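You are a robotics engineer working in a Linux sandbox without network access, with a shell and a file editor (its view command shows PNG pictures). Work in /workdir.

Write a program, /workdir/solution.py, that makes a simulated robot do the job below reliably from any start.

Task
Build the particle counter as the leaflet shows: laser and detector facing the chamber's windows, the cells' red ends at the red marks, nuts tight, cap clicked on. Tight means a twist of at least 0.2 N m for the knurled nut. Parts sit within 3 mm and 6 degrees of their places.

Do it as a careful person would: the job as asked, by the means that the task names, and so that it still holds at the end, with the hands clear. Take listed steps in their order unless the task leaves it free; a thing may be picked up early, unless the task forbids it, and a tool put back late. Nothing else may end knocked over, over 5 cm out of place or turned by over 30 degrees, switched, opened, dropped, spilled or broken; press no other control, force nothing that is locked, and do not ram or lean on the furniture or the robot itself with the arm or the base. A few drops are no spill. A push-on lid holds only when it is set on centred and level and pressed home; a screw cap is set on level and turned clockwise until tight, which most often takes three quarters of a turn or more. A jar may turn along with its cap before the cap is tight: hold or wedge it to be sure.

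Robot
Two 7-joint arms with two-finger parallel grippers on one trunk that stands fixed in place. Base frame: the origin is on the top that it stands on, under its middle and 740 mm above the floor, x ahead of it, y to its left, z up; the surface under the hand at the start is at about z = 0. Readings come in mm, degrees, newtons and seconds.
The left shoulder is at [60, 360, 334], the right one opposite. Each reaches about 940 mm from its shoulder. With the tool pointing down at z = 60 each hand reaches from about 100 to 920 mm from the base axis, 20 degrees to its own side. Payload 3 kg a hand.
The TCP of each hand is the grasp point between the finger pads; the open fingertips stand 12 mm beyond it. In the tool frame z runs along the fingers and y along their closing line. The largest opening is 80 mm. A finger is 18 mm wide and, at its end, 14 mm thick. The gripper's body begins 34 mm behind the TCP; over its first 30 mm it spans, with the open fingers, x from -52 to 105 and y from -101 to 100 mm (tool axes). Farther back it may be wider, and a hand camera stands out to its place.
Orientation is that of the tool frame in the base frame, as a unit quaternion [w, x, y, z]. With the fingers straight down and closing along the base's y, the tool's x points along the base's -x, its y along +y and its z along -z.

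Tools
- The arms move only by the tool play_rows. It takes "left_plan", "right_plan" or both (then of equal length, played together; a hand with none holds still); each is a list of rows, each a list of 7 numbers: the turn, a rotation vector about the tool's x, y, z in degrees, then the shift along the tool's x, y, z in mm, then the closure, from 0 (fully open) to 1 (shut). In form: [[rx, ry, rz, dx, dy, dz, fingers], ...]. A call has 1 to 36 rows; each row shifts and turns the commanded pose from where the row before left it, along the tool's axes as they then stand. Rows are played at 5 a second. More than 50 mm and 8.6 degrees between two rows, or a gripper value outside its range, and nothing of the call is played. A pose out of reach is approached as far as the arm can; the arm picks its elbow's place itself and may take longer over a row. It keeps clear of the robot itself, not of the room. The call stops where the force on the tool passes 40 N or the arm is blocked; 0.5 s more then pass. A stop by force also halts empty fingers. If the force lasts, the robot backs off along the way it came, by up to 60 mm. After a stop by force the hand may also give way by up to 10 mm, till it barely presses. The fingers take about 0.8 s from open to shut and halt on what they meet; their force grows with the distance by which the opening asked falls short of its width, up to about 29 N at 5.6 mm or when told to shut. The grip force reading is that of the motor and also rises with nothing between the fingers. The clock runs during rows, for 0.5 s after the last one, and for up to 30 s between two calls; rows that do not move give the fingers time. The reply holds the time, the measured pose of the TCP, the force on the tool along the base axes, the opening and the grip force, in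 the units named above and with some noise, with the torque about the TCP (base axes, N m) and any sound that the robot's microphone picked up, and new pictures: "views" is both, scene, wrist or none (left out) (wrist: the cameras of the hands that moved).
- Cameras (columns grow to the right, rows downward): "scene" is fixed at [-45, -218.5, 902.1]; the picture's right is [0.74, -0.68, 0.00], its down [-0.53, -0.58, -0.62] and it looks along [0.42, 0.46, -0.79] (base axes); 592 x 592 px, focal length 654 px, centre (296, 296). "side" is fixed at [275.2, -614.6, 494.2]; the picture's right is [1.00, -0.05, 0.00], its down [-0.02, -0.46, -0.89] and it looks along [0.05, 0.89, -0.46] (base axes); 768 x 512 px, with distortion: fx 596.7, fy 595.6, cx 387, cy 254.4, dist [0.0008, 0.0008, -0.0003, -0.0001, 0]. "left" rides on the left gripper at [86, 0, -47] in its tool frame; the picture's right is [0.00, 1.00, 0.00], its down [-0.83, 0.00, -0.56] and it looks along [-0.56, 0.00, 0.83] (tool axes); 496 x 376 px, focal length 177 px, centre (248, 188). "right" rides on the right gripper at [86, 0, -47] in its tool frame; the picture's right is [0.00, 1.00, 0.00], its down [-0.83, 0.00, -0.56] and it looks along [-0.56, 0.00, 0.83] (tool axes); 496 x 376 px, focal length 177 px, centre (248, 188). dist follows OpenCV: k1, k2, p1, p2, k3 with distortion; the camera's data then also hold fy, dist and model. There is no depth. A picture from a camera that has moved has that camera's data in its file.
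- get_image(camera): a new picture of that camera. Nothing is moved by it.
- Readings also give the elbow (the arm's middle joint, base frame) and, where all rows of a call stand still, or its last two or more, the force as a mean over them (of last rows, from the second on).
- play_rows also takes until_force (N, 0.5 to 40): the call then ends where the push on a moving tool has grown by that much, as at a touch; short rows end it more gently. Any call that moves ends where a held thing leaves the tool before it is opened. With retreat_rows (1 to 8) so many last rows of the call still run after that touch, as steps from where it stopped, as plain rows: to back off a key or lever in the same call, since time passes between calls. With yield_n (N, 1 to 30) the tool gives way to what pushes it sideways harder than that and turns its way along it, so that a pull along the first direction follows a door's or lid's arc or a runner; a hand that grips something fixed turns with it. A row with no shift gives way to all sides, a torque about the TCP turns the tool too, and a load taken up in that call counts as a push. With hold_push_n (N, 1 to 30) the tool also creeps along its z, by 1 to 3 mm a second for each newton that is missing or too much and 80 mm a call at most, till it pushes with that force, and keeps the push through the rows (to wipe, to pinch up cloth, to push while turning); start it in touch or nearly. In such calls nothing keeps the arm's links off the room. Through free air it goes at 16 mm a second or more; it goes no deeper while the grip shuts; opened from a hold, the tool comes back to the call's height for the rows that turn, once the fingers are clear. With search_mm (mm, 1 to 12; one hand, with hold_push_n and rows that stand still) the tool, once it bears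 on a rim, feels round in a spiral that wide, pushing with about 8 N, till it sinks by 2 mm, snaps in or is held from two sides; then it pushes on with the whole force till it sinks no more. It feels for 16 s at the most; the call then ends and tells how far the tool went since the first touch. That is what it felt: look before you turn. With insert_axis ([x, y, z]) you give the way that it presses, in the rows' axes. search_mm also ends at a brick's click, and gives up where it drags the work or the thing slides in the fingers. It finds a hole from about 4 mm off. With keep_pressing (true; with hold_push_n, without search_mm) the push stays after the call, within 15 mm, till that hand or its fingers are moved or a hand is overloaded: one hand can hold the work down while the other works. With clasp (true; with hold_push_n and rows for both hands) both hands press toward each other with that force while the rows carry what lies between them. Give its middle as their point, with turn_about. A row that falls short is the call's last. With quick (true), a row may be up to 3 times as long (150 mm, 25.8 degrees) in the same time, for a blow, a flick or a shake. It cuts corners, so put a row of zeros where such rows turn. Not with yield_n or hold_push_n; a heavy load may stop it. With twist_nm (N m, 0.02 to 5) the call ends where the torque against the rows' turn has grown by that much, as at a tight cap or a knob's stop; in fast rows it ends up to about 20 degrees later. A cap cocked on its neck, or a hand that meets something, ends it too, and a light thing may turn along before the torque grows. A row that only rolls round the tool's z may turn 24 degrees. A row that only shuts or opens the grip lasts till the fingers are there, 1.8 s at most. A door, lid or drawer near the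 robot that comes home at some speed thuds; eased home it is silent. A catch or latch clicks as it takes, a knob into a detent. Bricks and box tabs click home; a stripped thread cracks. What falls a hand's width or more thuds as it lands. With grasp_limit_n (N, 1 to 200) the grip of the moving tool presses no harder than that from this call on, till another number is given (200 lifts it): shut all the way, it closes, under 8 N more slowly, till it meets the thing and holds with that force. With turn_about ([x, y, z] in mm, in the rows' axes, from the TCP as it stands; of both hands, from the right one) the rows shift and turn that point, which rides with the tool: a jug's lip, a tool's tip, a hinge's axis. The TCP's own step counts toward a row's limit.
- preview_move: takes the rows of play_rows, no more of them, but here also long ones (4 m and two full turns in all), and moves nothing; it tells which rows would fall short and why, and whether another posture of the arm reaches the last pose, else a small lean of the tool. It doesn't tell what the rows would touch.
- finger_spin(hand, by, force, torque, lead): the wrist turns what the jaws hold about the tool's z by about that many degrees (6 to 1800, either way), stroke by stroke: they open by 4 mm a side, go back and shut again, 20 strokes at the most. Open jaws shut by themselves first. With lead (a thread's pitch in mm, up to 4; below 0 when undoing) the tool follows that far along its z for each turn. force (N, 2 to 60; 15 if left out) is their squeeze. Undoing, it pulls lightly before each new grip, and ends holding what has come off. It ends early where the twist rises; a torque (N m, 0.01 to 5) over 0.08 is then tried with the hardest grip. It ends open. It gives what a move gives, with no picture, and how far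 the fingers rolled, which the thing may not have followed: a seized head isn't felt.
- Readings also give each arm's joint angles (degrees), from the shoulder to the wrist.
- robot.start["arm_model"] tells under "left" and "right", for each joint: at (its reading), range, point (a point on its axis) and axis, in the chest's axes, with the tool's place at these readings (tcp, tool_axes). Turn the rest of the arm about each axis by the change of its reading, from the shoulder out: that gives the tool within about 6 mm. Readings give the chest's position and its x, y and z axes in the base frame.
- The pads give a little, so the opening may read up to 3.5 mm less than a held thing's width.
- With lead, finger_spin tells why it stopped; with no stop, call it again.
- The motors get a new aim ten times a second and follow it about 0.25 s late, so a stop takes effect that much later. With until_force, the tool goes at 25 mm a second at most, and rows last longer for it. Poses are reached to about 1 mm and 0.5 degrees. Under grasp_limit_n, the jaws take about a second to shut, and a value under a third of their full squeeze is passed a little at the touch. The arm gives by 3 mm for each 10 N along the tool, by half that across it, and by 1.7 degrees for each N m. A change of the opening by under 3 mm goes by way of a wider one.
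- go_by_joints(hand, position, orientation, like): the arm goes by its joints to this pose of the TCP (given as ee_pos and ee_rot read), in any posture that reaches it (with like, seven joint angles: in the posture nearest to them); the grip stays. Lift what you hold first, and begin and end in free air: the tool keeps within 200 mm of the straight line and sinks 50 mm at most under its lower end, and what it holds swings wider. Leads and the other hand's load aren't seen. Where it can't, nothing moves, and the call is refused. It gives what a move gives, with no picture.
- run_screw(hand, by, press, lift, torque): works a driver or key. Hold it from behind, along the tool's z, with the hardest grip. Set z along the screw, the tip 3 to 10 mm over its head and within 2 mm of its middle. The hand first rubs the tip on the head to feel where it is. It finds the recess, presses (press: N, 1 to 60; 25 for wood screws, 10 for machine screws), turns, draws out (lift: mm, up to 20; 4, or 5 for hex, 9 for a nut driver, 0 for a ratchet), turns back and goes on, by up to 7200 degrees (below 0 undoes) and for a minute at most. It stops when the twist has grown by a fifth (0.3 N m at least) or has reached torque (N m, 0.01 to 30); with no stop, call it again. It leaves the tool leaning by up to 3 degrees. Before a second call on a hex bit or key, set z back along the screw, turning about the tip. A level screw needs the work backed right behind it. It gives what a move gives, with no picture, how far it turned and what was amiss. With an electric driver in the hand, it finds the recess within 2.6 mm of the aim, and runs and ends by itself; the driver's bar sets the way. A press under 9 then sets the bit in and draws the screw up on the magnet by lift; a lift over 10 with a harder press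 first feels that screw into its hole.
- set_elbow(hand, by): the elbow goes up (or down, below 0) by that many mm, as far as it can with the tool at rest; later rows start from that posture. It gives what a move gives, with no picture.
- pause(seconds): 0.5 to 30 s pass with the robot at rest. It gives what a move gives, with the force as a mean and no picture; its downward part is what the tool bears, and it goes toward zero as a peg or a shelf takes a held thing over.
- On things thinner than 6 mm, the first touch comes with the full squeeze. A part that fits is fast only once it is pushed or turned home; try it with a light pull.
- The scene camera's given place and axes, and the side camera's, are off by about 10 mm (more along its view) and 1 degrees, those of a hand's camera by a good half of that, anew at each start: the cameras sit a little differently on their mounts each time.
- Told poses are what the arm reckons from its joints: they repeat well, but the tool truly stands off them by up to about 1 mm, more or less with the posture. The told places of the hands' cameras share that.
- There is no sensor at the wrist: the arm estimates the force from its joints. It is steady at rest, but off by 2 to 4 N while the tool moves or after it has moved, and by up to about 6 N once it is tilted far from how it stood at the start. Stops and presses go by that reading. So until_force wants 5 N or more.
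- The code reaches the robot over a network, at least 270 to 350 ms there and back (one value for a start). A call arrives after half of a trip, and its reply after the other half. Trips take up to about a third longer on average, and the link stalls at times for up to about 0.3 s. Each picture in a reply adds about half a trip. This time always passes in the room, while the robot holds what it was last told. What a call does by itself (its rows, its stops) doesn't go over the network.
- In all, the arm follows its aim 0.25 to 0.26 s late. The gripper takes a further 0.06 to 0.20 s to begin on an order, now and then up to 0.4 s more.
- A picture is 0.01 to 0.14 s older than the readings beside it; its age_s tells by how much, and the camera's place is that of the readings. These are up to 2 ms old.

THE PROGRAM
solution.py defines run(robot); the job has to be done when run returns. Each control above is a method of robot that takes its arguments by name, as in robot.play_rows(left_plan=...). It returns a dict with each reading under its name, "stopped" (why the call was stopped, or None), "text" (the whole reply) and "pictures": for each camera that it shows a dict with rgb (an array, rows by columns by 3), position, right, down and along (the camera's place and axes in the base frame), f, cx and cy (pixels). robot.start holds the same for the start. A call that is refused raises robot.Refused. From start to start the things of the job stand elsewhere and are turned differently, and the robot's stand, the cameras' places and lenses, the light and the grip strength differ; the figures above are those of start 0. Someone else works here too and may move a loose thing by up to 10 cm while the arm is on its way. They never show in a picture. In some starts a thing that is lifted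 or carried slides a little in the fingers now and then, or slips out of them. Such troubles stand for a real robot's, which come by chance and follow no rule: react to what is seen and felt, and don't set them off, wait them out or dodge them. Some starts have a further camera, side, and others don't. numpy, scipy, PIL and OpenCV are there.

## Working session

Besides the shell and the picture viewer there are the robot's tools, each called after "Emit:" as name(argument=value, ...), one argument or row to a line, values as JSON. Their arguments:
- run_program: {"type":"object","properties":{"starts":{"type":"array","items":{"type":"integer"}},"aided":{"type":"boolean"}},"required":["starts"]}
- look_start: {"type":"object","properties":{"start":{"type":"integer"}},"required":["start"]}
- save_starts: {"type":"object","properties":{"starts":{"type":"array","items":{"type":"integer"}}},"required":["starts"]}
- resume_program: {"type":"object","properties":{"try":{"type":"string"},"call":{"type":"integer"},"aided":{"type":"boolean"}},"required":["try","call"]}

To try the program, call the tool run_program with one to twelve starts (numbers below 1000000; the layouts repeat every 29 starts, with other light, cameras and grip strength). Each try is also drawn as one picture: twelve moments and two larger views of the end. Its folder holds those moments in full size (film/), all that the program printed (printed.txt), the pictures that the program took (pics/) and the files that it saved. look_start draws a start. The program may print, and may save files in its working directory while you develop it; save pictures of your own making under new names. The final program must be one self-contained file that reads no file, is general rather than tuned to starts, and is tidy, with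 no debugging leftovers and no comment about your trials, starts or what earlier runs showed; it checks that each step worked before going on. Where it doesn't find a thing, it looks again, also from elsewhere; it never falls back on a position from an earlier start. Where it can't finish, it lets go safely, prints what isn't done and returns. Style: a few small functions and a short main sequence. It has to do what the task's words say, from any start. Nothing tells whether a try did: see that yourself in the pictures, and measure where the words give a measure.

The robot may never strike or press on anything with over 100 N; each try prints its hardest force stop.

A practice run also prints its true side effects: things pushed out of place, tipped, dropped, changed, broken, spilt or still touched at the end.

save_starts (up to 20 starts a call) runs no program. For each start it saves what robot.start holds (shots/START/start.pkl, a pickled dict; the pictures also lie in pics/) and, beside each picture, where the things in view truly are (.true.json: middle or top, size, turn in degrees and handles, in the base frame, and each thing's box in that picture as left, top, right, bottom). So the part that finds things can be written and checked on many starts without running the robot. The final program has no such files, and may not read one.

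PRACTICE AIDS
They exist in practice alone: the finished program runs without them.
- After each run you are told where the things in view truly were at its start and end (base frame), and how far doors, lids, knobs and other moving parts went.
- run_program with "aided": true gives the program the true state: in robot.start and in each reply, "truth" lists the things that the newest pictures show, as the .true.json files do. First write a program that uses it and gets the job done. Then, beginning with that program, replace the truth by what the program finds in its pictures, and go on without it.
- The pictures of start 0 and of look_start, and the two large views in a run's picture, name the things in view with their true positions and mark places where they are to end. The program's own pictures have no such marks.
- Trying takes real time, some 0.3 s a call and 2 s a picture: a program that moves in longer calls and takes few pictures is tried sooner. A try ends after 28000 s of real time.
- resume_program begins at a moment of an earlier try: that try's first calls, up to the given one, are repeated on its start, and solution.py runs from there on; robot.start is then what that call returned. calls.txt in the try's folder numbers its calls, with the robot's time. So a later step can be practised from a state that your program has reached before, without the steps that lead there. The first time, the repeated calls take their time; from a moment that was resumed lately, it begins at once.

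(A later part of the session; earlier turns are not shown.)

```bash
cd /workdir && cat src/a_geo.py src/d_arm.py src/e_plan.py
```

```text
"""Builds the particle counter of the leaflet.

Every thing is described by a few convex solids. The hand cameras find a thing by its colours and
fix its pose by its edges; grips and arm postures are chosen by their clearance from all that was seen.
Lengths are in mm, angles in degrees, poses are 4 x 4 matrices in the robot's base frame.
"""
import collections
import contextlib
import copy
import functools
import itertools

import cv2
import numpy as np
from scipy import ndimage
from scipy.spatial import cKDTree
from scipy.spatial.transform import Rotation
from scipy.special import ndtr


class Trouble(Exception):
    """A step did not work."""


class NoWay(Trouble):
    """An arm cannot get to a pose."""


class Lost(Trouble):
    """A part is not where it was thought to be."""


# ---------------------------------------------------------------- poses

X, Y, Z = 0, 1, 2


def turn(axis, degrees):
    """Turn about a coordinate axis; an array of angles gives an array of poses."""
    angle = np.radians(np.asarray(degrees, float))
    i, j = (axis + 1) % 3, (axis + 2) % 3
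    pose = np.zeros(angle.shape + (4, 4))
    pose[..., axis, axis] = pose[..., 3, 3] = 1
    pose[..., i, i] = pose[..., j, j] = np.cos(angle)
    pose[..., j, i], pose[..., i, j] = np.sin(angle), -np.sin(angle)
    return pose


def shift(x=0.0, y=0.0, z=0.0):
    pose = np.eye(4)
    pose[:3, 3] = x, y, z
    return pose


def motion(step):
    """Pose from a shift and a rotation vector."""
    pose = shift(*step[:3])
    pose[:3, :3] = cv2.Rodrigues(np.radians(np.asarray(step[3:6], float)))[0]
    return pose


def step_of(pose):
    return np.r_[pose[:3, 3], Rotation.from_matrix(pose[:3, :3]).as_rotvec(degrees=True)]


def nudged(pose, step):
    """The pose, shifted along the outer axes and turned about its own origin."""
    return shift(*pose[:3, 3]) @ motion(step) @ shift(*-pose[:3, 3]) @ pose


def gap(a, b):
    """Distance and angle between two poses."""
    step = step_of(inv(a) @ b)
    return norm(step[:3]), norm(step[3:])


def apply(pose, points):
    return points @ pose[:3, :3].T + pose[:3, 3]


def norm(vectors):
    return np.linalg.norm(vectors, axis=-1)


def unit(vectors):
    return vectors / np.maximum(norm(vectors), 1e-9)[..., None]


inv = np.linalg.inv
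DOWN = turn(Y, 180)
# ---------------------------------------------------------------- arms

UPPER_ARM, FOREARM, WRIST = np.array([82.5, 0, 316]), np.array([-82.5, 0, 384]), np.array([-88.0, 0, 207])
PARKED = np.array([0, -30, 0, 90, 0, 120, 0.0])
SPHERES = [[(-3, 0, 52, 78), (-78, 0, 46, 81), (3, 0, 134, 75)],
           [(-6, -22, -99, 71), (-8, 78, 3, 66), (-8, -73, 7, 66)],
           [(0, 0, 120, 75), (0, 0, 220, 72), (82, 55, 316, 68), (82, -55, 316, 68)],
           [(0, 0, -300, 70), (0, 10, -220, 72), (0, 60, -150, 60), (0, 70, -75, 58), (4, 78, 6, 62), (-3, -5, 2, 74)],
           [(0, 0, -240, 56), (0, 0, -165, 60),
            (-3, 0, -79, 59), (0, 70, -61, 53), (0, -70, -62, 52), (93, 0, -73, 25), (0, 0, -7, 39)]]
NEAR_END, MOVING, LINKS, FAR_END = slice(0, 7), slice(6, 23), slice(8, 18), slice(14, 23)


def hand_boxes(opening, closing_to=80):
    """Boxes (low and high corner, tool frame) around the fingers on their way, the body and the camera."""
    inner, outer = min(opening, closing_to) / 2, opening / 2
    fingers = [[(-9, inner, -7), (9, outer + 14.5, 12)], [(-10, inner + 3, -20), (10, outer + 22, -5)],
               [(-11, inner + 8, -34), (11, outer + 27, -18)]]
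    fingers += [[(a[0], -b[1], a[2]), (b[0], -a[1], b[2])] for a, b in fingers]
    body = [[(-21, -102, -60), (21, 102, -32)], [(-32, -102, -150), (32, 102, -60)], [(-53, -17, -92), (0, 17, -46)],
            [(0, -8, -100), (80, 8, -62)]]
    camera = [[(68, -16, -84), (x, 16, z)] for x, z in ((86, -42), (96, -49), (106, -56), (113, -64))]
    return np.array(fingers + body + camera, float)


def box_distance(boxes, points):
    """Least distance of the points (in columns) from each box; below zero inside."""
    low, high = np.float32(boxes).transpose(1, 2, 0)[..., None]
    return np.maximum(low - points[:, None], points[:, None] - high).max(0).min(1, initial=99)


def sphere_gaps(these, those):
    """Least room between two sets of spheres, for rows of them."""
    apart = norm(these[..., :, None, :3] - those[..., None, :, :3]) - these[..., :, None, 3] - those[..., None, :, 3]
    return apart.min((-1, -2))


def within(points, low, high):
    """Those of the points (in columns) that lie between two corners."""
    return points.compress(((points > np.float32(low)[:, None]) & (points < np.float32(high)[:, None])).all(0), 1)


def corners(boxes):
    return np.where(np.array(list(itertools.product((0, 1), repeat=3))), boxes[:, None, 0], boxes[:, None, 1]).reshape(-1, 3)


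class Arm:
    """Kinematics, state and basic moves of one arm."""

    def __init__(self, robot, side):
        self.robot, self.side = robot, side
        model = robot.start["arm_model"][side]
        self.shoulder = np.add(robot.start["chest position"], model["point"][0])
        self.limits = np.array(model["range"], float)
        self.signs = np.where(np.arange(7) % 2, 1, np.sign(model["axis"][0][2]))
        self.closure, self.offset, self.failed = 0.0, np.zeros(3), []
        self.read(robot.start)
        self.aim = self.pose
        self.told_mount = inv(self.pose) @ camera_pose(robot.start["pictures"][side])
        self.correction, self.told_offset = np.eye(4), np.zeros(3)

    @property
    def mount(self):
        return self.told_mount @ self.correction

    @property
    def is_parked(self):
        return np.abs(self.joints - PARKED).max() < 10

    def read(self, reply):
        w, x, y, z = reply[self.side + "_ee_rot"]
        self.pose = shift(*self.offset + reply[self.side + "_ee_pos"])
        self.pose[:3, :3] = Rotation.from_quat([x, y, z, w]).as_matrix()
        self.joints = np.array(reply[self.side + "_joint angles"], float)
        self.opening = reply[self.side + "_grip_width"]
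        self.force = np.array(reply[self.side + "_wrist_force"])
        self.reply = reply
        return reply

    def links(self, joints):
        """Tool poses, and spheres (x, y, z, radius) along the arm from its foot to its fingers, for rows of joint angles."""
        q = np.atleast_2d(joints) * self.signs
        head = shift(*self.shoulder) @ turn(Z, q[:, 0])
        upper = head @ turn(Y, q[:, 1]) @ turn(Z, q[:, 2])
        fore = upper @ shift(*UPPER_ARM) @ turn(Y, q[:, 3]) @ shift(*FOREARM) @ turn(Z, q[:, 4])
        tool = fore @ turn(Y, q[:, 5]) @ shift(*WRIST) @ turn(Z, q[:, 6])
        foot = np.broadcast_to(shift(*self.shoulder[:2]), head.shape)
        spheres = [np.c_[link[:, :3] @ (x, y * self.signs[0], z, 1), np.full(len(q), radius)]
                   for link, part in zip((foot, head, upper, fore, tool), SPHERES) for x, y, z, radius in part]
        return tool, np.stack(spheres, 1)

    def postures(self, pose):
        """All joint angles that give the pose, in steps of the last joint."""
        q7 = np.arange(*np.sort(self.limits[6] * self.signs[6]), 2)
        hand = (pose @ turn(Z, -q7))[:, :3, :3]
        wrist = pose[:3, 3] - self.shoulder - hand @ WRIST
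        seen = np.einsum("nji,nj->ni", hand, wrist)
        a, b = norm(UPPER_ARM), norm(FOREARM)
        found = []
        with np.errstate(invalid="ignore"):
            q4 = np.degrees(np.arccos((norm(wrist) ** 2 - a * a - b * b) / (2 * a * b))
                            + np.arccos(UPPER_ARM @ FOREARM / (a * b)))
            bent = turn(Y, -q4)[:, :3, :3] @ UPPER_ARM + FOREARM
            for way in (1, -1):
                q6 = np.degrees(way * np.arccos(bent[:, Z] / np.hypot(seen[:, X], seen[:, Z]))
                                - np.arctan2(seen[:, X], seen[:, Z]))
                across = np.einsum("nij,nj->ni", turn(Y, q6)[:, :3, :3], seen)
                q5 = np.degrees(np.arctan2(0, bent[:, X]) - np.arctan2(across[:, Y], across[:, X]))
                upper = hand @ (turn(Y, -q6) @ turn(Z, -q5) @ turn(Y, -q4))[:, :3, :3]
                for lean in (1, -1):
                    q123 = np.degrees([np.arctan2(lean * upper[:, Y, Z], lean * upper[:, X, Z]),
                                       lean * np.arccos(upper[:, Z, Z]),
                                       np.arctan2(lean * upper[:, Z, Y], -lean * upper[:, Z, X])])
                    found.append(np.stack([*q123, q4, q5, q6, q7], 1))
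        low, high = self.limits.T
        joints = (np.vstack(found) * self.signs - low) % 360 + low
        return joints[((joints > low + 2) & (joints < high - 2)).all(1)]

    def strain(self, joints):
        """How awkward postures are: twisted, near a joint's end or stretched."""
        room = np.minimum(joints - self.limits[:, 0], self.limits[:, 1] - joints)
        return ((joints[:, 2] / 70) ** 2 + (joints[:, 4] / 70) ** 2 + (joints[:, 0] / 130) ** 2
                + (np.maximum(1 - room / (20, 15, 20, 10, 20, 15, 30), 0) ** 2).sum(1) * 4
                + np.maximum(1 - (joints[:, 3] - 27) / 30, 0) ** 2 * 6
                + np.maximum(-joints[:, 1] / 20 - 2, 0) ** 2 + np.maximum(joints[:, 3] / 5 - 32, 0) ** 2)

    def play(self, rows, **options):
        """Plays rows; the aim follows them unless the arm stopped or fell short."""
        plan = [[*map(float, step[3:]), *map(float, step[:3]), self.closure] for step in rows]
        reply = self.read(self.robot.play_rows(**{self.side + "_plan": plan}, **options))
        for step in rows:
            self.aim = self.aim @ motion(step)
        if reply["stopped"] or max(gap(self.aim, self.pose)) > 6:
            self.aim = self.pose
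        return reply

    def slide(self, goal, speed=150, **options):
        """Moves the tool in a straight line; tells whether it got there."""
        way = step_of(inv(self.aim) @ goal)
        count = int(min(max(norm(way[:3]) * 5 / speed, norm(way[3:]) / 6) + 1, 36))
        stations = [self.aim @ motion(way * k / count) for k in range(count + 1)]
        reply = self.play([step_of(inv(a) @ b) for a, b in zip(stations, stations[1:])], **options)
        return not reply["stopped"] and max(gap(goal, self.pose)) < 3

    def swing(self, joints, pose):
        x, y, z, w = Rotation.from_matrix(pose[:3, :3]).as_quat().tolist()
        reply = self.read(self.robot.go_by_joints(hand=self.side, position=(pose[:3, 3] - self.offset).tolist(),
                                                  orientation=[w, x, y, z], like=joints.tolist()))
        self.aim = pose if not reply["stopped"] and max(gap(pose, self.pose)) < 3 else self.pose
        if reply["stopped"]:
            raise Trouble("the %s arm was stopped on its way" % self.side)

    def open_to(self, opening):
        self.closure = float(np.clip(1 - opening / 80, 0, 1))
        return self.play([np.zeros(6)])

    def align(self, views):
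        """Makes the told places of the camera agree with those of the tool."""
        matrix = np.vstack([np.c_[view.told[:3, :3], np.eye(3)] for view in views])
        apart = np.concatenate([(view.tool - view.told @ inv(self.told_mount))[:3, 3] for view in views])
        self.told_offset = np.linalg.lstsq(matrix, apart, rcond=0.02)[0][3:]
        self.told_mount = motion(np.mean([step_of(inv(view.tool) @ shift(*self.told_offset) @ view.told)
                                          for view in views], 0))

    def shift_frame(self, offset):
        """Lets this arm's positions agree with the common frame."""
        self.offset, self.told_offset = self.offset + offset, self.told_offset + offset
        self.pose, self.aim = shift(*offset) @ self.pose, shift(*offset) @ self.aim

    def picture(self, opening=None):
        self.closure = self.closure if opening is None else float(1 - opening / 80)
        return View(self, self.play([np.zeros(6)], views="wrist")["pictures"][self.side])


def camera_pose(picture):
    pose = shift(*picture["position"])
    pose[:3, :3] = Rotation.from_matrix(np.transpose([picture[k] for k in ("right", "down", "along")])).as_matrix()
    return pose
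# ---------------------------------------------------------------- room to move

LIFT = 55


def rough(pose):
    return tuple((pose[:3] * (10, 10, 10, 0.06)).round().flat)


class Room:
    """The free room of one arm among the things, the walls and the other arm."""

    def __init__(self, arm, other, things, plate):
        self.arm, self.other, self.known = arm, other, {}
        points = np.vstack([apply(thing.pose, thing.shape.points) for thing in things])
        self.tree = cKDTree(points[points[:, Z] > 20])
        points = np.vstack([points, *(apply(thing.pose, KEEP_OFF.points) for thing in things if thing.shape is ARM_FOOT)])
        self.points = np.array(points.T, np.float32, order="C")
        self.walls = plate.pose[:2, 3] + (BENCH_BACK, BENCH_END)
        self.slabs = [thing.shape.planes[0] @ inv(thing.pose) for thing in things if thing.shape in (PLATE, LEAFLET)]

    def around(self, pose):
        """The same room, for a hand that stays near that place."""
        room = copy.copy(self)
        room.points = within(self.points, pose[:3, 3] - (220, 220, pose[Z, 3] - 0.5), pose[:3, 3] + 220)
        return room

    def hand_gap(self, pose, boxes, below=0.0):
        return self.hand_gaps(pose, boxes, below).min()

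    def hand_gaps(self, pose, boxes, below=0.0):
        """Room round each box of the hand; what lies lower than its lowest point by more than below doesn't count."""
        reach = apply(pose, corners(boxes))
        near = within(self.points, reach.min(0) - (20, 20, below), reach.max(0) + 20)
        near = np.float32(pose[:3, :3].T) @ (near - np.float32(pose[:3, 3:]))
        near = within(near, boxes[:, 0].min(0) - 20, boxes[:, 1].max(0) + 20)
        gaps = np.minimum(box_distance(boxes, near), 20) - 2 * (boxes[:, 1, Z] < -25)
        sunk = reach[:, Z].min() < 0 or any((slab[:, :3] @ reach.T + slab[:, 3:]).max(0).min() < 0 for slab in self.slabs)
        return np.minimum(gaps, -1 if sunk else (self.walls - reach[:, :2]).min() - 3)

    def arm_gaps(self, joints):
        """Least room round the arm's links, for rows of joint angles."""
        spheres = self.arm.links(joints)[1]
        centres, radii = spheres[:, LINKS, :3], spheres[:, LINKS, 3]
        room = np.min([self.tree.query(centres, distance_upper_bound=110)[0], (self.walls - centres[..., :2]).min(-1),
                       centres[..., Z] - 30], 0) - radii
        return np.min([room.min(1), sphere_gaps(spheres[:, FAR_END], spheres[:, NEAR_END]) - 6,
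                       sphere_gaps(spheres[:, MOVING], self.other) - 6], 0).clip(None, 50)

    def posture(self, pose, near=None, pull=200):
        """The cost and joint angles of the best clear posture for the pose."""
        joints = self.arm.postures(pose)
        if not len(joints):
            return np.inf, None
        cost = self.arm.strain(joints) + (0 if near is None else (np.abs(joints - near).max(1) / pull) ** 2)
        joints, cost = joints[np.argsort(cost)[:80]], np.sort(cost)[:80]
        gaps = self.arm_gaps(joints)
        cost = np.where(gaps > 0, cost + (np.minimum(gaps - 25, 0) / 15) ** 2, np.inf)
        return cost.min(), joints[cost.argmin()] if np.isfinite(cost.min()) else None

    def working_posture(self, pose):
        """The cost and joint angles of a posture over the pose, from which the tool can go straight down to it."""
        key = rough(pose)
            strain, joints = self.posture(shift(z=LIFT) @ pose, self.arm.joints)
            if strain < 30:
                strain = max(strain, self.posture(pose, joints, 15)[0] - 0.5)
            failures = sum(max(np.divide(gap(pose, other), (20, 18))) < 1 for other in self.arm.failed)
            self.known[key] = strain + 6 * failures, joints

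    def gap_at(self, joints, boxes):
        return min(self.arm_gaps(joints)[0], self.hand_gap(self.arm.links(joints)[0][0], boxes, 20))

    def is_clear(self, start, goal, boxes):
        """Whether the arm can go straight from one posture to the other."""
        line = np.linspace(start, goal, int(np.abs(goal - start).max() / 4) + 4)
        arm, poses = self.arm_gaps(line), self.arm.links(line)[0]
        lowest = (poses[:, Z, :3] @ corners(boxes).T).min(1) + poses[:, Z, 3]
        if arm.min() < min(arm[0] - 3, arm[-1] - 3, 15) or lowest.min() < min(lowest[0], lowest[-1], 75) - 8:
            return False
        ends = np.minimum([self.hand_gap(pose, boxes, 20) for pose in poses[[0, -1]]], 12) - 1.5
        away = [norm(poses[:, :3, 3] - pose[:3, 3]) / 10 + end for pose, end in zip(poses[[0, -1]], ends)]
        wanted = np.minimum(np.min(away, 0), 15)
        return all(self.hand_gap(pose, boxes, 20) > gap_ for pose, gap_ in zip(poses[1:-1], wanted[1:-1]))

    def exits(self, joints, boxes):
        """The posture, and those above and in front of it that can be reached straight from it."""
        pose, inward = self.arm.links(joints)[0][0], np.sign(self.arm.shoulder[Y])
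        steps = [(0, 0, 50), (0, 0, 120), (0, 0, 220), (-80, 0, 120), (90, 0, 30), (150, 0, 130), (120, 120 * inward, 90)]
        moved = [self.posture(shift(*step) @ pose, joints, 25)[1] for step in steps
                 if self.hand_gap(shift(*step) @ pose, boxes, 20) > 3]
        return [[]] + [[via] for via in moved if via is not None and self.is_clear(joints, via, boxes)]

    def routes(self, start, goal, boxes):
        """Clear lists of postures from the start to the goal, the shortest first."""
        if self.is_clear(start, goal, boxes):
            yield [goal]
        high = [np.r_[joints[0], PARKED[1:6], joints[6]] for joints in (start, goal)]
        ends = list(itertools.product(self.exits(start, boxes), self.exits(goal, boxes)))
        for middle in [], [(high[0] + high[1]) / 2], high, [PARKED]:
            if any(self.gap_at(via, boxes) < 10 for via in middle):
                continue
            ways = [([start, *a][-1:] + middle + [*b, goal][:1], a + middle + b + [goal]) for a, b in ends]
            ways.sort(key=lambda way: np.sum(np.abs(np.diff([start, *way[1]], axis=0))[:, :6].max(1) + 10))
            clear = (way for across, way in ways
                     if len(way) > 1 and all(self.is_clear(*leg, boxes) for leg in zip(across, across[1:])))
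            yield from itertools.islice(clear, 2)
        yield from itertools.islice(self.detours(start, goal, boxes), 2)

    def detours(self, start, goal, boxes):
        """Routes from two random trees of postures that grow toward each other."""
        random, trees = np.random.default_rng(0), ([[start]], [[goal]])
        for near, far in [trees, trees[::-1]] * 500:
            target = PARKED + random.normal(size=7) * (70, 40, 50, 40, 70, 50, 100)
            way = min(near, key=lambda way: norm(way[-1] - target) + 300 * random.random())
            step = unit(unit(target - way[-1]) + random.normal(size=7) / 4) * random.choice((10, 25, 60))
            via = np.clip(way[-1] + step, *(self.arm.limits + (5, -5)).T)
            if self.gap_at(via, boxes) > min(self.gap_at(way[-1], boxes), 15) and self.is_clear(way[-1], via, boxes):
                near.append([*way, via])
                meeting = min(far, key=lambda other: norm(other[-1] - via))
                if self.is_clear(via, meeting[-1], boxes):
                    yield self.shortened([*way, via, *meeting[::-1]][::1 if near is trees[0] else -1], boxes)

    def shortened(self, way, boxes):
        """The postures after the first, without those that can be skipped."""
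        if len(way) < 2:
            return []
        k = next(k for k in range(len(way) - 1, 0, -1) if k == 1 or self.is_clear(way[0], way[k], boxes))
        return [way[k], *self.shortened(way[k:], boxes)]

    def travel(self, joints, pose, boxes):
        """Brings the arm into the posture, which gives the pose, by a clear way."""
        for _ in range(2):
            start = self.arm.joints
            for way in self.routes(start, joints, boxes):
                if all(self.leg(via, pose if via is joints else None) for via in way):
                    return
                if start is not self.arm.joints:
                    break
        raise NoWay("the %s arm finds no way" % self.arm.side)

    def leg(self, joints, pose=None, splits=4):
        """One straight way of the joints; the robot takes a wide curve only in pieces, and a tight one only by rows."""
        pose = self.arm.links(joints)[0][0] if pose is None else pose
        try:
            self.arm.swing(joints, pose)
            return True
        except self.arm.robot.Refused:
            if np.abs(joints - self.arm.joints).max() < 25:
                return self.arm.slide(pose, 80)
            return splits > 0 and self.leg((self.arm.joints + joints) / 2, None, splits - 1) and self.leg(joints, pose, splits - 1)

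    def reach(self, options, boxes):
        """Goes to the best of several (cost, pose) that it can reach; tells whether it did."""
        ranked = []
        for cost, pose in sorted(options, key=lambda option: option[0]):
            if len(ranked) > 2 and cost > sorted(entry[0] for entry in ranked)[2]:
                break
            strain, joints = self.posture(pose, self.arm.joints)
            if strain < 7 and self.hand_gap(pose, boxes, 20) > 10:
                ranked.append((cost + strain, joints, pose))
        for _, joints, pose in sorted(ranked, key=lambda entry: entry[0])[:3]:
            with contextlib.suppress(NoWay):
                self.travel(joints, pose, boxes)
                return True
        return False


def viewpoints(arm, point, distance, azimuth, dip, leeway=75):
    """(cost, tool pose) for looking at the point, about from that direction."""
    return [((swing / 30) ** 2 + (tilt / 12) ** 2 + (farther / 50) ** 2,
             shift(*point) @ turn(Z, azimuth + swing) @ turn(Y, dip + tilt) @ shift(-distance - farther)
             @ turn(Y, 90) @ turn(Z, 90) @ inv(arm.mount))
            for swing in range(-leeway, leeway + 1, 15) for tilt in (-24, -12, 0, 12) for farther in (0, 50, 100)]
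```

```bash
cd /workdir && cat src/g0_survey.py src/i_nuts.py src/b1_kit.py dev/dry.py dev/logger.py
```

```text
# ---------------------------------------------------------------- the bench

SEARCH_ORDER = ["cell 1", "cell 2", "board", "pump", "nut 1", "nut 2", "rack", "chamber", "laser", "sleeve", "tray", "stand",
                "capsule", "spacer 1", "spacer 2", "cap", "jet"]


def kind_of(name):
    return name.rstrip(" 12")


def shape_of(name):
    return {"rack": FULL_RACK, "stand": STAND, "tray": TRAY, **SHAPES}[kind_of(name)]


def square(point, reach):
    return [(value - reach, value + reach) for value in point[:2]]


class Bench:
    """The two arms, and where everything stands."""

    def __init__(self, robot):
        self.arms = [Arm(robot, side) for side in ("left", "right")]
        self.plate, self.moves = Thing(PLATE, shift(370, 2000)), collections.Counter()
        self.things = {"post": Thing(POST, np.eye(4)),
                       **{arm.side: Thing(ARM_FOOT, shift(*arm.shoulder[:2])) for arm in self.arms}}

    def others(self, *names):
        return [thing for name, thing in self.things.items() if name not in names]

    def room(self, arm, *without):
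        """The arm's room while the other one is parked."""
        return Room(arm, self.arms[arm is self.arms[0]].links(PARKED)[1][0], self.others(*without), self.plate)

    def park(self, arm):
        if not arm.is_parked:
            self.room(arm).travel(PARKED, arm.links(PARKED)[0][0], hand_boxes(arm.opening))

    def look(self, arm, options):
        """A list with the picture from the best of the (cost, pose) options; empty if none can be reached."""
        with contextlib.suppress(Trouble):
            self.park(self.arms[arm is self.arms[0]])
            if self.room(arm).reach(options, hand_boxes(arm.opening)):
                return [arm.picture()]
        return []

    def area(self):
        return (20, 640), (self.plate.pose[Y, 3] - 525, self.plate.pose[Y, 3] + 540)

    def overview(self):
        """Finds the base plate and the leaflet from high up."""
        views = []
        for arm, y in zip(self.arms, (200, -200)):
            views += self.look(arm, [(0, shift(400, y, 330) @ turn(Y, 15) @ DOWN)])
        self.plate.pose, score = find_plate(views)
        if score < 0.5:
            raise Trouble("the base plate was not found")
        self.things.update(plate=self.plate, neighbour=Thing(NEXT_KIT, self.plate.pose))
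        self.things["leaflet"] = find_leaflet(views, self.plate, self.others())
        return views

    def calibrate(self, arm):
        """Looks at the base plate from all round, to learn the camera's mount and the arm's offset."""
        views, side = [], np.sign(arm.shoulder[Y])
        for y, z, yaw, lean in [(100, 170, 0, 0), (-100, 170, 0, 0), (0, 95, -80, 0), (0, 95, 0, 0), (0, 95, 80, 0),
                                (100, 130, -90, 40), (0, 95, -165, 0)]:
            views += self.look(arm, [((swing / 20) ** 2 + (nearer / 25) ** 2, self.plate.pose @ shift(-20, side * (y + nearer), z)
                                      @ turn(Z, side * yaw + swing) @ turn(Y, lean) @ DOWN)
                                     for swing in range(-40, 41, 20) for nearer in range(0, 200, 25)])
        arm.align(views)
        pose = calibrate(arm, views, self.plate.pose)
        if not any(other.offset.any() for other in self.arms):
            self.plate.pose = shift(*pose[:2, 3]) @ turn(Z, step_of(pose)[5])
        arm.shift_frame(self.plate.pose[:3, 3] - pose[:3, 3])
        return views

    def sweep(self, arm):
        """Pictures of the arm's half of the bench."""
        views, side = [], np.sign(arm.shoulder[Y])
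        for x, y, azimuth in [(470, 330, 0), (330, 400, -70), (170, 340, -150), (170, 110, -150), (170, 200, -70)]:
            point = (x, self.plate.pose[Y, 3] + side * y, 0)
            views += self.look(arm, viewpoints(arm, point, 270, side * azimuth, 75))
        return views

    def survey(self):
        views = self.overview()
        for arm in self.arms[::-1]:
            views += self.calibrate(arm) + self.sweep(arm)
        self.find_all(views)
        for name in SEARCH_ORDER:
            thing = self.things[name]
            log(name, "surveyed", thing.score, thing.middle, thing.pose[Z, Z])
            if name in SEATS and (thing.score < 0.4 or thing.pose[Z, Z] < 0.99):
                self.locate(name)

    def find_all(self, views):
        """Finds all things; a doubtful match waits till the plain ones have taken their places."""
        self.things["leaflet"] = find_leaflet(views[:2], self.plate, self.others("leaflet"))
        self.things["neighbour"].pose = self.plate.pose
        pending = [(name, 0.35) for name in SEARCH_ORDER]
        for name, enough in pending:
            thing = self.search(name, views, self.area(), shape_of(name) in SLENDER or enough < 0)[0]
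            if thing.score < enough:
                pending.append((name, -1))
                continue
            self.things[name] = thing
            if name == "tray":
                pending += [(cell, -1) for cell in ("cell 1", "cell 2") if norm(self.things.get(cell, thing).middle - thing.middle) < 40]
            if name == "rack":
                thing.shape = RACK
                self.things.update({lens: Thing(SHAPES[lens], thing.pose @ place) for lens, place in RACK_PLACES.items()})

    def handiest(self, point):
        """The arms, the one that is nearer or already at work first."""
        return sorted(self.arms, key=lambda arm: norm(arm.shoulder - point) + 150 * arm.is_parked)

    def views_of(self, point, distance):
        """Pictures of a place from three sides."""
        views = []
        for arm in self.handiest(point):
            for azimuth in (0, 100, -100) if len(views) < 2 else ():
                views += self.look(arm, viewpoints(arm, point, distance, azimuth, 56))
        return views

    def search(self, name, views, area, any_side=True):
        for view in views:
            view.expect(self.others(name))
        return search(views, shape_of(name), self.others(name), area, any_side and name in SEATS) if views else []

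    def leads(self, name):
        """Where a part may be: at its last place, near that, or anywhere."""
        point = self.things[name].middle
        yield point
        yield from [thing.middle for thing in self.search(name, self.views_of(point, 280), square(point, 160))[:2]]
        views = self.views_of(self.plate.middle, 250) + self.sweep(self.arms[0]) + self.sweep(self.arms[1])
        yield from [thing.middle for thing in self.search(name, views, self.area())[:4]]

    def locate(self, name):
        """Finds a part anew, however it lies, and measures it from close by."""
        thing, found = self.things[name], []
        for point in self.leads(name):
            views = self.views_of(point, 170)
            tries = self.search(name, views, square(point, 45))[:1]
            if views and not found:
                tries.append(polish(views, thing, self.others(name)))
            found += tries
            for view in views: log(name, "located", [100 * t.score for t in tries], best_of(tries).middle, best_of(tries).pose[Z, :3], view=view, thing=best_of(tries))
            if found and best_of(found).score > 0.3:
                break
        if not found or best_of(found).score < 0.2:
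            raise Trouble("the %s was not found" % name)
        self.things[name] = best_of(found)
        if name == "jet" and self.things[name].pose[Z, Z] < 0.7:
            pose = self.things[name].pose
            self.things[name].pose = max(pose, pose @ shift(z=39) @ turn(X, 180), key=self.bore_at)

    def bore_at(self, pose):
        """How plainly a close look shows a dark dot where a jet with that pose has its bore; 0 if it can't be had."""
        face, heading = np.mgrid[-1:2, -1:2, 39.5:40].reshape(3, -1).T, np.degrees(np.arctan2(-pose[Y, Z], -pose[X, Z]))
        for arm in self.handiest(pose[:3, 3]):
            for view in self.look(arm, viewpoints(arm, apply(pose, face[4]), 140, heading, 42, 45)):
                view.expect(self.others("jet"))
                jet = fitted([view], SHAPES["jet"], pose, self.others("jet"))
                evidence, shows = view.evidence(apply(jet.pose, face), BORE)
                log("jet", "end", evidence.max(), shows.all(), view=view, thing=jet)
                if shows.all():
                    return evidence.max()
        return 0

    def seat(self, name):
        return self.plate.pose @ shift(*SEATS[name])

    def free_spots(self, name):
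        """Places on the table with room all round, the handiest first."""
        x, y = np.meshgrid(np.arange(230, 560, 20), np.arange(*self.area()[1], 20))
        places = np.c_[x.ravel(), y.ravel()]
        taken = np.vstack([apply(thing.pose, thing.shape.points) for thing in self.others(name)])
        room = cKDTree(taken[taken[:, Z] < 150, :2]).query(places)[0] - self.things[name].shape.radius
        cost = (norm(places - self.things[name].middle[:2]) + norm(places - self.plate.middle[:2])) / 8 - np.minimum(room, 70)
        tall = np.r_[taken[taken[:, Z] > 60, :2], np.c_[x[0], 0 * x[0] + self.area()[1][1]]]
        cost += np.maximum(130 - cKDTree(tall).query(places)[0], 0)
        cost += sum(np.maximum(290 - norm(places - arm.shoulder[:2]), 0) for arm in self.arms)
        found = []
        for place in places[room > 25][np.argsort(cost[room > 25])]:
            if len(found) < 4 and all(norm(place - other) > 100 for other in found):
                found.append(place)
        return [shift(*place) for place in found]


# ---------------------------------------------------------------- nuts

OPEN_ON_NUT, TIGHT = 33, 0.2


def turning_stops(room, seat):
    """(sweep, stop) for an upright hand on a nut: how far it has room to turn, about each heading."""
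    poses = seat @ turn(Z, np.arange(0, 360, 2)) @ shift(z=13.5) @ DOWN
    clear = [room.hand_gap(pose, hand_boxes(OPEN_ON_NUT, 26)) > 1.5 for pose in poses]
    sweeps = np.minimum(4 * ndimage.distance_transform_edt(np.tile(clear, 3))[180:360] - 4, 66)
    return [(sweep, best_stop(room, [Stop(200 / sweep, pose, OPEN_ON_NUT, None)], 40))
            for sweep, pose in zip(sweeps, poses) if sweep >= 8]


def strokes(arm, centre, sweep, count, twist):
    """Turns the nut clockwise in strokes about the centre pose; tells whether it stood against that twist."""
    arm.open_to(OPEN_ON_NUT)
    arm.slide(centre @ turn(Z, -sweep / 2), 60)
    steps, opened = int(np.ceil(sweep / 22)), arm.closure
    rolls = [0, *[sweep / steps / 2] * 2 * steps, 0, 0, *[-sweep / steps] * steps, 0]
    closures = [1] * (2 * steps + 2) + [opened] * (steps + 2)
    rows = [[0, 0, float(roll), 0, 0, 0, closure] for roll, closure in zip(rolls, closures)]
    reply = arm.read(arm.robot.play_rows(**{arm.side + "_plan": rows * min(count, 36 // len(rows))}, twist_nm=twist))
    arm.aim = arm.pose
    arm.open_to(OPEN_ON_NUT)
    log("strokes", count, twist, reply["stopped"], arm.force, step_of(inv(centre) @ arm.pose))
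    return "torque" in (reply["stopped"] or "")


def thread_left(bench, name, view):
    """How far the nut still stands above the board."""
    others = bench.others(name)
    view.expect(others)
    nut = best_of(fitted([view], SHAPES["nut"], shift(z=-down) @ bench.seat(name), others, (0.4, 0.4, 4, 0, 0, 0))
                  for down in (0, THREAD / 2, THREAD))
    log(name, "thread", nut.score, nut.pose[Z, 3], view=view, thing=nut)
    if nut.score < 0.15:
        raise Lost(name)
    bench.things[name] = nut
    return nut.pose[Z, 3] - bench.seat(name)[Z, 3] + THREAD


def tighten(bench, name):
    """Runs the nut down till it stands against the twist asked for; tells whether it is then seen on the board."""
    options = [(stop.cost, sweep, stop, arm) for arm in bench.arms
               for sweep, stop in turning_stops(bench.room(arm, name).around(bench.seat(name)), bench.seat(name))
               if stop.joints is not None]
    if not options:
        raise Trouble("no hand has room to turn the %s" % name)
    _, sweep, stop, arm = min(options, key=lambda option: option[0])
    log(name, "turn", arm.side, sweep, stop.cost, stop.pose[:2, X])
    hover(bench, arm, stop, hand_boxes(arm.opening))
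    view = arm.picture(OPEN_ON_NUT)
    thread_left(bench, name, view)
    centre = as_seen(bench, view, stop.pose)
    if not arm.slide(centre, 25, until_force=10):
        raise NoWay("the hand does not get down to the %s" % name)
    tight = False
    for _ in range(32):
        if strokes(arm, centre, sweep, 5, TIGHT):
            for _ in range(2):
                strokes(arm, centre, min(sweep, 22), 1, 2 * TIGHT)
            tight = strokes(arm, centre, min(sweep, 22), 1, TIGHT)
            if tight:
                break
    arm.slide(shift(z=LIFT) @ centre, 60)
    return thread_left(bench, name, arm.picture()) < 2.5 and tight


# ---------------------------------------------------------------- the kit
# The base plate's axes are about the robot's: x away from it, y to its left. Each part is
# described as it sits in the finished counter, with its origin under its middle.

DECK = 8
SEATS = {
    "chamber": (49, -11, DECK), "laser": (49, 118, DECK),
    "white lens": (49, 34, DECK), "red lens": (49, 56, DECK), "blue lens": (49, 78, DECK),
    "green lens": (49, -112, DECK), "purple lens": (49, -82, DECK), "yellow lens": (49, -56, DECK),
    "sleeve": (49, -11, 42.5), "jet": (49, -11, 51.2), "cap": (49, -11, 81.5),
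    "cell 1": (-26, 107, DECK), "cell 2": (-62, 107, DECK),
    "spacer 1": (-44, -52, DECK), "spacer 2": (-44, -128, DECK),
    "capsule": (-44, -2, DECK), "pump": (-44, 40, DECK), "board": (-44, -90, 22),
    "nut 1": (-44, -52, 30), "nut 2": (-44, -128, 30),
}
ORDER, THREAD = list(SEATS), 6.4
RACK_PLACES = {colour + " lens": shift(0, 67.5 - 27 * k, 10)
               for k, colour in enumerate(["yellow", "blue", "green", "red", "purple", "white"])}
ALONG_Y, ROUND, HALF = turn(X, -90), turn(Z, np.arange(360)), turn(Z, [0, 180])


def mark(colour, width, z):
    """A round spot or hole on a level face."""
    return rod(colour, width, (z, z + 0.1))


def cell_holder(colour, floor):
    end = [wall(colour, 24.5, 33.5, (floor, 21)), *placed(turn(Z, 90), wall(colour, (19, 36), 9.7, (floor, 21))),
           *placed(turn(Z, -90), wall(colour, (-36, -19), 9.7, (floor, 21)))]
    return end + placed(turn(Z, 180), *end)


def base_plate():
    def at(name, *solids):
        return placed(shift(*SEATS[name][:2]), *solids)

    solids = [block("grey", 167.6, 299.5, (0, DECK))]
    for name, x, y, top in [("laser", 27, 37.3, 17.8), ("chamber", 45, 45, 17.8), ("pump", 45, 25, 16.5),
                            *[(lens, 35.2, 9.2, 20.2) for lens in RACK_PLACES]]:
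        solids += at(name, *socket("dark", x, y, (DECK, top)))
    solids += at("capsule", rod("dark", 21.5, (DECK, 19.5)), mark("any", 11, 19.5))
    for k in "12":
        solids += at("cell " + k, *cell_holder("dark", DECK), block("red", 24.5, (-37.3, -36), (DECK, 22.3)))
        solids += at("spacer " + k, rod("metal", 5.8, (DECK, 35)))
    return solids + [block("metal", 24, y, (0, 3)) for y in ((150, 174), (-174, -150))]


def lens(colour):
    solids = [block(colour, 34, 8, (0, 42))]
    if colour != "green":
        return solids + placed(shift(z=24) @ ALONG_Y, rod("any", 21, (-4.1, 4.1)))
    return solids + [block("any", 12, 8, (42, 42.1)),
                     *placed(shift(z=24) @ ALONG_Y, rod("gold", 15.7, (4, 4.1)), rod("dark", 9.8, (4.1, 4.2)))]


def leaning(solid, top):
    """The block, with its top face moved to that range of x."""
    solid[0][1, :, X] = *top, *top[::-1]
    return solid


def leaflet(colour):
    return [leaning(block(colour, (0, 185), 420, (0, 268)), (137, 141))]


SLAB, PLATE, LEAFLET = Shape(base_plate()[:1], 4), Shape(base_plate(), 3), Shape(leaflet("white"), 5)
BENCH_END, BENCH_BACK = 548, 400
NEXT_KIT = Shape([block("any", (-150, -30), (-655, -532), (0, 115)), block("any", (-150, 50), (-900, -690), (0, 110)),
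                  *placed(shift(160, -825), *leaflet("any"))], 8)
ARM_FOOT = Shape([block("any", (-150, 35), 184, (0, 26)), rod("any", (150, 120), (0, 140)), block("any", (-130, 0), 130, (0, 110)),
                  rod("any", 120, (140, 390)), *placed(shift(y=-35), rod("any", 116, (200, 390)))], 6)
KEEP_OFF = Shape([rod("any", 207, (24, 100)), rod("any", 176, (100, 390))], 2.5)  # The robot lets no hand closer to a foot.
POST = Shape([rod("any", 98, (0, 60)), rod("any", 50, (60, 90)), block("any", (-60, 58), 54, (85, 110)),
              leaning(block("any", (-35, 25), 60, (110, 900)), (-200, -110))], 5)
STAND = Shape([block("white", 38, 100, (0, 22)), *placed(shift(y=25), mark("any", 11, 22)),
               *placed(shift(y=-25), mark("any", 11, 22))], 3, HALF)
TRAY = Shape([block("white", 72, 90, (2, 7)), block("white", 50, 70, (0, 2)), *placed(shift(18), *cell_holder("white", 7)),
              *placed(shift(-18), *cell_holder("white", 7))], 3, HALF)
EMPTY_RACK = [block("white", 56, 170, (2, 10)), block("white", 40, 150, (0, 2))] + [
    solid for place in RACK_PLACES.values()
    for solid in placed(shift(y=place[Y, 3]), *socket("white", 35.2, 9.2, (10, 21)))]
RACK = Shape(EMPTY_RACK, 3)
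FULL_RACK = Shape(EMPTY_RACK[:2] + [solid for name, place in RACK_PLACES.items()
                                    for solid in placed(place, *lens(name.split()[0]))], 3,
                  clues=[(colour, RACK_PLACES[colour + " lens"][:3, 3] + (0, 0, 36), 20) for colour in ("blue", "green", "red")])
SYMMETRIES = {"sleeve": ROUND, "jet": ROUND, "cap": ROUND, "capsule": ROUND, "nut": ROUND, "chamber": HALF,
              "spacer": np.vstack([ROUND, shift(z=14) @ turn(X, 180) @ ROUND]),
              "cell": shift(z=9) @ turn(Y, np.arange(360)) @ shift(z=-9),
              **{name: HALF for name in RACK_PLACES if name != "green lens"}}
CLUES = {"jet": [("bore", (0, 0, 40), 4.5)], "capsule": [("teal", (0, 0, 53), 7)]}
SHAPES = {name: Shape(solids, 1.5, SYMMETRIES.get(name, HALF[:1]), CLUES.get(name, ())) for name, solids in {
    "chamber": [block("dark", 44, 44, (0, 46)), block("red", 4.4, (11, 22), (46, 46.1)),
                block("red", 4.4, (-22, -11), (46, 46.1)),
                *placed(shift(z=24) @ ALONG_Y, rod("wood", 18, (-22.2, 22.2)), rod("dark", 11.5, (-22.3, 22.3)))],
    "laser": [block("gold", 25.6, 35.6, (0, 36)), *placed(shift(z=24) @ ALONG_Y, rod("dark", 13, (-26, -17.8)))],
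    **{name: lens(name.split()[0]) for name in RACK_PLACES},
    "sleeve": [rod("gold", 17.4, (0, 11.5)), rod("gold", 26, (11.5, 22.8)), mark("any", 8.8, 22.8)],
    "jet": [rod("metal", 7, (0, 13.5)), rod("metal", 15.6, (13.5, 25.3)), rod("metal", 7.9, (25.3, 38)),
            rod("metal", (7.9, 5.5), (38, 40)), mark("bore", 4.2, 40)],
    "cap": [rod("orange", 13.8, (0, 14))],
    "cell": placed(shift(z=9) @ ALONG_Y, rod("red", 17.8, (-32, -21)), rod("teal", 17.8, (-21, 32)),
                   mark("wood", 14, 32)),
    "spacer": [rod("dark", 14.8, (0, 14))],
    "capsule": [rod("teal", 8, (0, 12)), rod("teal", 25, (12, 17.3)), rod("white", 24.3, (17.3, 43.7)),
                rod("white", (24.3, 5.6), (43.7, 49)), rod("teal", 5.6, (49, 55))],
    "pump": [block("blue", 43.7, 23.7, (0, 25.8)), *placed(shift(9.2), rod("metal", 20.8, (25.8, 43.8))),
             *placed(shift(-13.8, 6), rod("metal", 4, (25.8, 34))), *placed(shift(-13.8, -6), rod("metal", 4, (25.8, 34)))],
    "board": [block("green", 53.6, 101, (0, 1.5)), block("navy", (-1.7, 19.7), 33.8, (1.5, 11.8)),
              block("metal", (0.3, 17.7), 29.9, (11.8, 11.9)), block("any", (-21, -9), (4, 16), (1.5, 3)),
              block("metal", (-23, -17), (-19, -5), (1.5, 6.5)), block("any", (-12, -6), (-20, 0), (1.5, 2.5)),
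              *placed(shift(y=38), mark("wood", 6.8, 1.5)), *placed(shift(y=-38), mark("wood", 6.8, 1.5))],
    "nut": [rod("red", 16.2, (0, 6)), rod("red", 26.7, (6, 14.1)), mark("any", 6, 14.1)],
}.items()}
SLENDER = SHAPES["jet"], SHAPES["capsule"]  # These have faint edges, fall over easily and can't stand on their tops.


"""dry run of the planner on the found poses"""
exec(open('/workdir/dev/off.py').read())
from multiprocessing import Pool
EV=[]; ST=dict(width=80,swings=0)
def log(*a,**k):
    if a[1]=='plan':
        if sum(a[3:])>11: EV.append('%s %s %.0f+%.0f+%.0f'%(a[0],a[2][0],*a[3:]))
    elif a[1] in('no plan','TROUBLE'):
        t=' '.join(map(str,a)).upper()
        if EV[-1:]!=[t]: EV.append(t)
        if a[1]=='TROUBLE' and a[2]=='Trouble': pickle.dump({k:t.pose for k,t in ST['b'].things.items()},open('/workdir/dev/stuck_%s.pkl'%ST['key'][:2],'wb')); raise Trouble('abort')
    elif a[1]=='turn' and (a[3]<26 or a[4]>9): EV.append('turn %s %d %.0f'%(a[2][0],a[3],a[4]))
def heard(a): return ''
def swing(s,joints,pose): s.joints=joints; s.pose=s.aim=pose; ST['swings']+=1
def play(s,rows,**o):
    for r in rows: s.aim=s.aim@motion(r)
    s.reply=dict(stopped=None,text='snap')
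    if max(gap(s.aim,s.pose))>.01:
        J=s.postures(s.aim)
        if not len(J): EV.append('UNREACHED'); s.aim=s.pose; return s.reply
        k=np.abs(J-s.joints).max(1).argmin()
        if np.abs(J[k]-s.joints).max()>60: EV.append('JUMP')
        s.joints=J[k]
    s.pose=s.aim; s.opening=ST['width'] if s.closure==1 else 80*(1-s.closure); return s.reply
def picture(s,opening=None):
    s.closure=s.closure if opening is None else float(1-opening/80); s.play([STILL]); return 1
Arm.swing,Arm.play,Arm.picture=swing,play,picture
FakeRobot.Refused=type('R',(Exception,),{})
def confirm(*a): pass
def as_seen(b,v,p): return p
def strokes(*a): return True
def thread_left(*a): return 0
_hi=Hold.__init__
def hi(s,b,n,p): _hi(s,b,n,p); ST['width']=s.width
Hold.__init__=hi; Hold.look=lambda s:1
def lower(s,goal): s.arm.slide(goal@inv(s.pose)); s.check(); return 0
Hold.lower=lower; Bench.locate=lambda s,n:None
_sd=Hold.set_down
def sd(s,c): _sd(s,c); EV.append('ASIDE %s %s%s'%(s.name,(s.thing.middle[:2]).round().astype(int).tolist(),'' if s.thing.pose[2,2]>.9 else ' lying'))
Hold.set_down=sd
_tr=Room.travel
def tr(s,*a):
    try: _tr(s,*a)
    except NoWay: EV.append('NOROUTE'); raise
Room.travel=tr
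_dt=Room.detours
def dt(s,*a):
    t0=time.process_time()
    for w in _dt(s,*a): EV.append('detour %d %.0fs'%(len(w),time.process_time()-t0)); yield w
Room.detours=dt
def world(key):
    b,V,close=golden(key); ST.update(b=b,key=key)
    for a in b.arms: a.pose=a.aim=a.links(PARKED)[0][0]; a.reply=dict(stopped=None,text='')
    return b
def job(b):
    global Bench
    B=Bench; b.survey=lambda:None; Bench=lambda r:b
    try: run(b.arms[0].robot)
    except Exception: import traceback; EV.append(traceback.format_exc(-2))
    finally: Bench=B
def print_(s): EV.append(s)
def one(key):
    global print
    EV.clear(); ST['swings']=0; t0=time.process_time(); print=print_; job(world(key))
    return '%s %.0fs %d: '%(key,time.process_time()-t0,ST['swings'])+' | '.join(EV)
LAYOUTS=list({k[:2]:k for k in KEYS}.values())
if __name__=='__main__':
    with Pool(2) as p:
        for l in p.imap(one,[k for k in LAYOUTS if len(sys.argv)<2 or k[:2] in sys.argv]): sys.stdout.write(l+'\n'); sys.stdout.flush()
import re,pickle,time,traceback
np.set_printoptions(suppress=True,linewidth=200)
_LOG=[]; _T0=time.time()
def _fmt(a):
    if isinstance(a,(np.ndarray,list,tuple)) and len(a) and not isinstance(a[0],str): return '['+' '.join('%.1f'%x for x in np.ravel(a))+']'
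    if isinstance(a,(float,np.floating)): return '%.2f'%a
    return re.sub(r'stopped in row \d+ \(\w+ hand\): ','',str(a)).replace('the force on the tool changed by as much as was asked','F')[:40].split(';')[0]
_BENCH=[]
def log(*a,view=None,thing=None):
    t=_BENCH[0].now() if _BENCH else 0
    line='%.0f '%t+' '.join(map(_fmt,a))
    with open('log.txt','a') as f: f.write(line+'\n')
    if view is not None: _LOG.append(dict(line=line,view=view.number,name=a[0],thing=None if thing is None else thing.pose,things={k:t.pose for k,t in _BENCH[0].things.items()}))
_vi=View.__init__
_VIEWS=[]
_TRUTH=[]
def _init(self,arm,picture):
    _vi(self,arm,picture); self.number=len(_VIEWS); _TRUTH.append(arm.reply.get('truth'))
    _VIEWS.append(dict(png=cv2.imencode('.png',np.uint8(picture['rgb']))[1],told=self.told,arm=arm,opening=self.opening,f=self.focal,t=arm.reply['t'],side=arm.side))
View.__init__=_init
Bench.now=lambda self:max(a.reply['t'] for a in self.arms)
_bi=Bench.__init__
def _binit(self,robot): _bi(self,robot); _BENCH[:]=[self]
Bench.__init__=_binit
def save_state(b,name):
    pickle.dump(dict(things={k:t.pose for k,t in b.things.items()},arms=[dict(offset=a.offset,told_offset=a.told_offset,told_mount=a.told_mount,correction=a.correction,closure=a.closure) for a in b.arms]),open(name,'wb'))
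def load_state(b,name):
    S=pickle.load(open(name,'rb')); sh=dict(rack=RACK,leaflet=LEAFLET,neighbour=NEXT_KIT); b.plate.pose=S['things']['plate']; b.things['plate']=b.plate
    for k,p in S['things'].items():
        if k not in b.things: b.things[k]=Thing(sh.get(k) or shape_of(k),p)
    for a,d in zip(b.arms,S['arms']): a.__dict__.update(d); a.read(a.robot.start); a.aim=a.pose
def finish():
    pickle.dump([dict(v,arm=None,pose=shift(*v['arm'].told_offset)@v['told']@v['arm'].correction,mount=v['arm'].mount) for v in _VIEWS],open('views.pkl','wb'))
    pickle.dump(_LOG,open('log.pkl','wb')); print('real %.0f s, cpu %.0f s'%(time.time()-_T0,time.process_time()))

_sw=Arm.swing
def _swing(self,joints,pose):
    j0=self.joints; res='ok'
    try: _sw(self,joints,pose)
    except self.robot.Refused as e: res='refused '+str(e)[:40].replace(' ','_'); raise
    except Trouble: res='stopped'; log('STOPPED',self.side,j0.round(),joints.round(),self.joints.round()); heard(self); raise
    finally:
        with open('swings.txt','a') as f: f.write(' '.join([self.side]+['%.1f'%x for x in np.r_[j0,joints,self.joints]]+[res])+'\n')
Arm.swing=_swing
def resumed(robot,path):
    robot.start['pictures']={h:robot.get_image(camera=h)['pictures'][h] for h in('left','right')}
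    b=Bench(robot); load_state(b,'/workdir/runs/'+path+'.pkl'); return b
def heard(arm):
    extra=[l for l in arm.reply['text'].split('\n') if not l.startswith(('t:','left_','right_','chest','left joints allow','right joints allow')) and 'changed by as much' not in l]
    with open('log.txt','a') as f:
        for l in extra:
            if l.strip(): f.write('      > '+l[:260]+'\n')
    return ''

_fa=Bench.find_all
def _find_all(self,views): _fa(self,views); save_state(self,'found.pkl'); log('found',len(views))
Bench.find_all=_find_all
_ps=persist
def persist(b,step,name):
    _ps(b,step,name)
    if step is not clear_away: b.arms[0].robot.pause(seconds=0.5); save_state(b,name.replace(' ','')+('t' if step is tighten else '')+'.pkl'); log(name,'DONE',step.__name__)
_sv=Bench.survey
def _survey(self): _sv(self); save_state(self,'survey.pkl'); log('surveyed')
Bench.survey=_survey
_run=run
def run(robot):
    try: _run(robot)
    except Exception: traceback.print_exc(-3)
    finally: finish()
def go_on(robot,path,names):
    b=resumed(robot,path)
    try:
        for name in names:
            persist(b,install,name)
            if kind_of(name)=='nut': persist(b,tighten,name)
    except Exception: traceback.print_exc(-3)
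    finally: finish()
```

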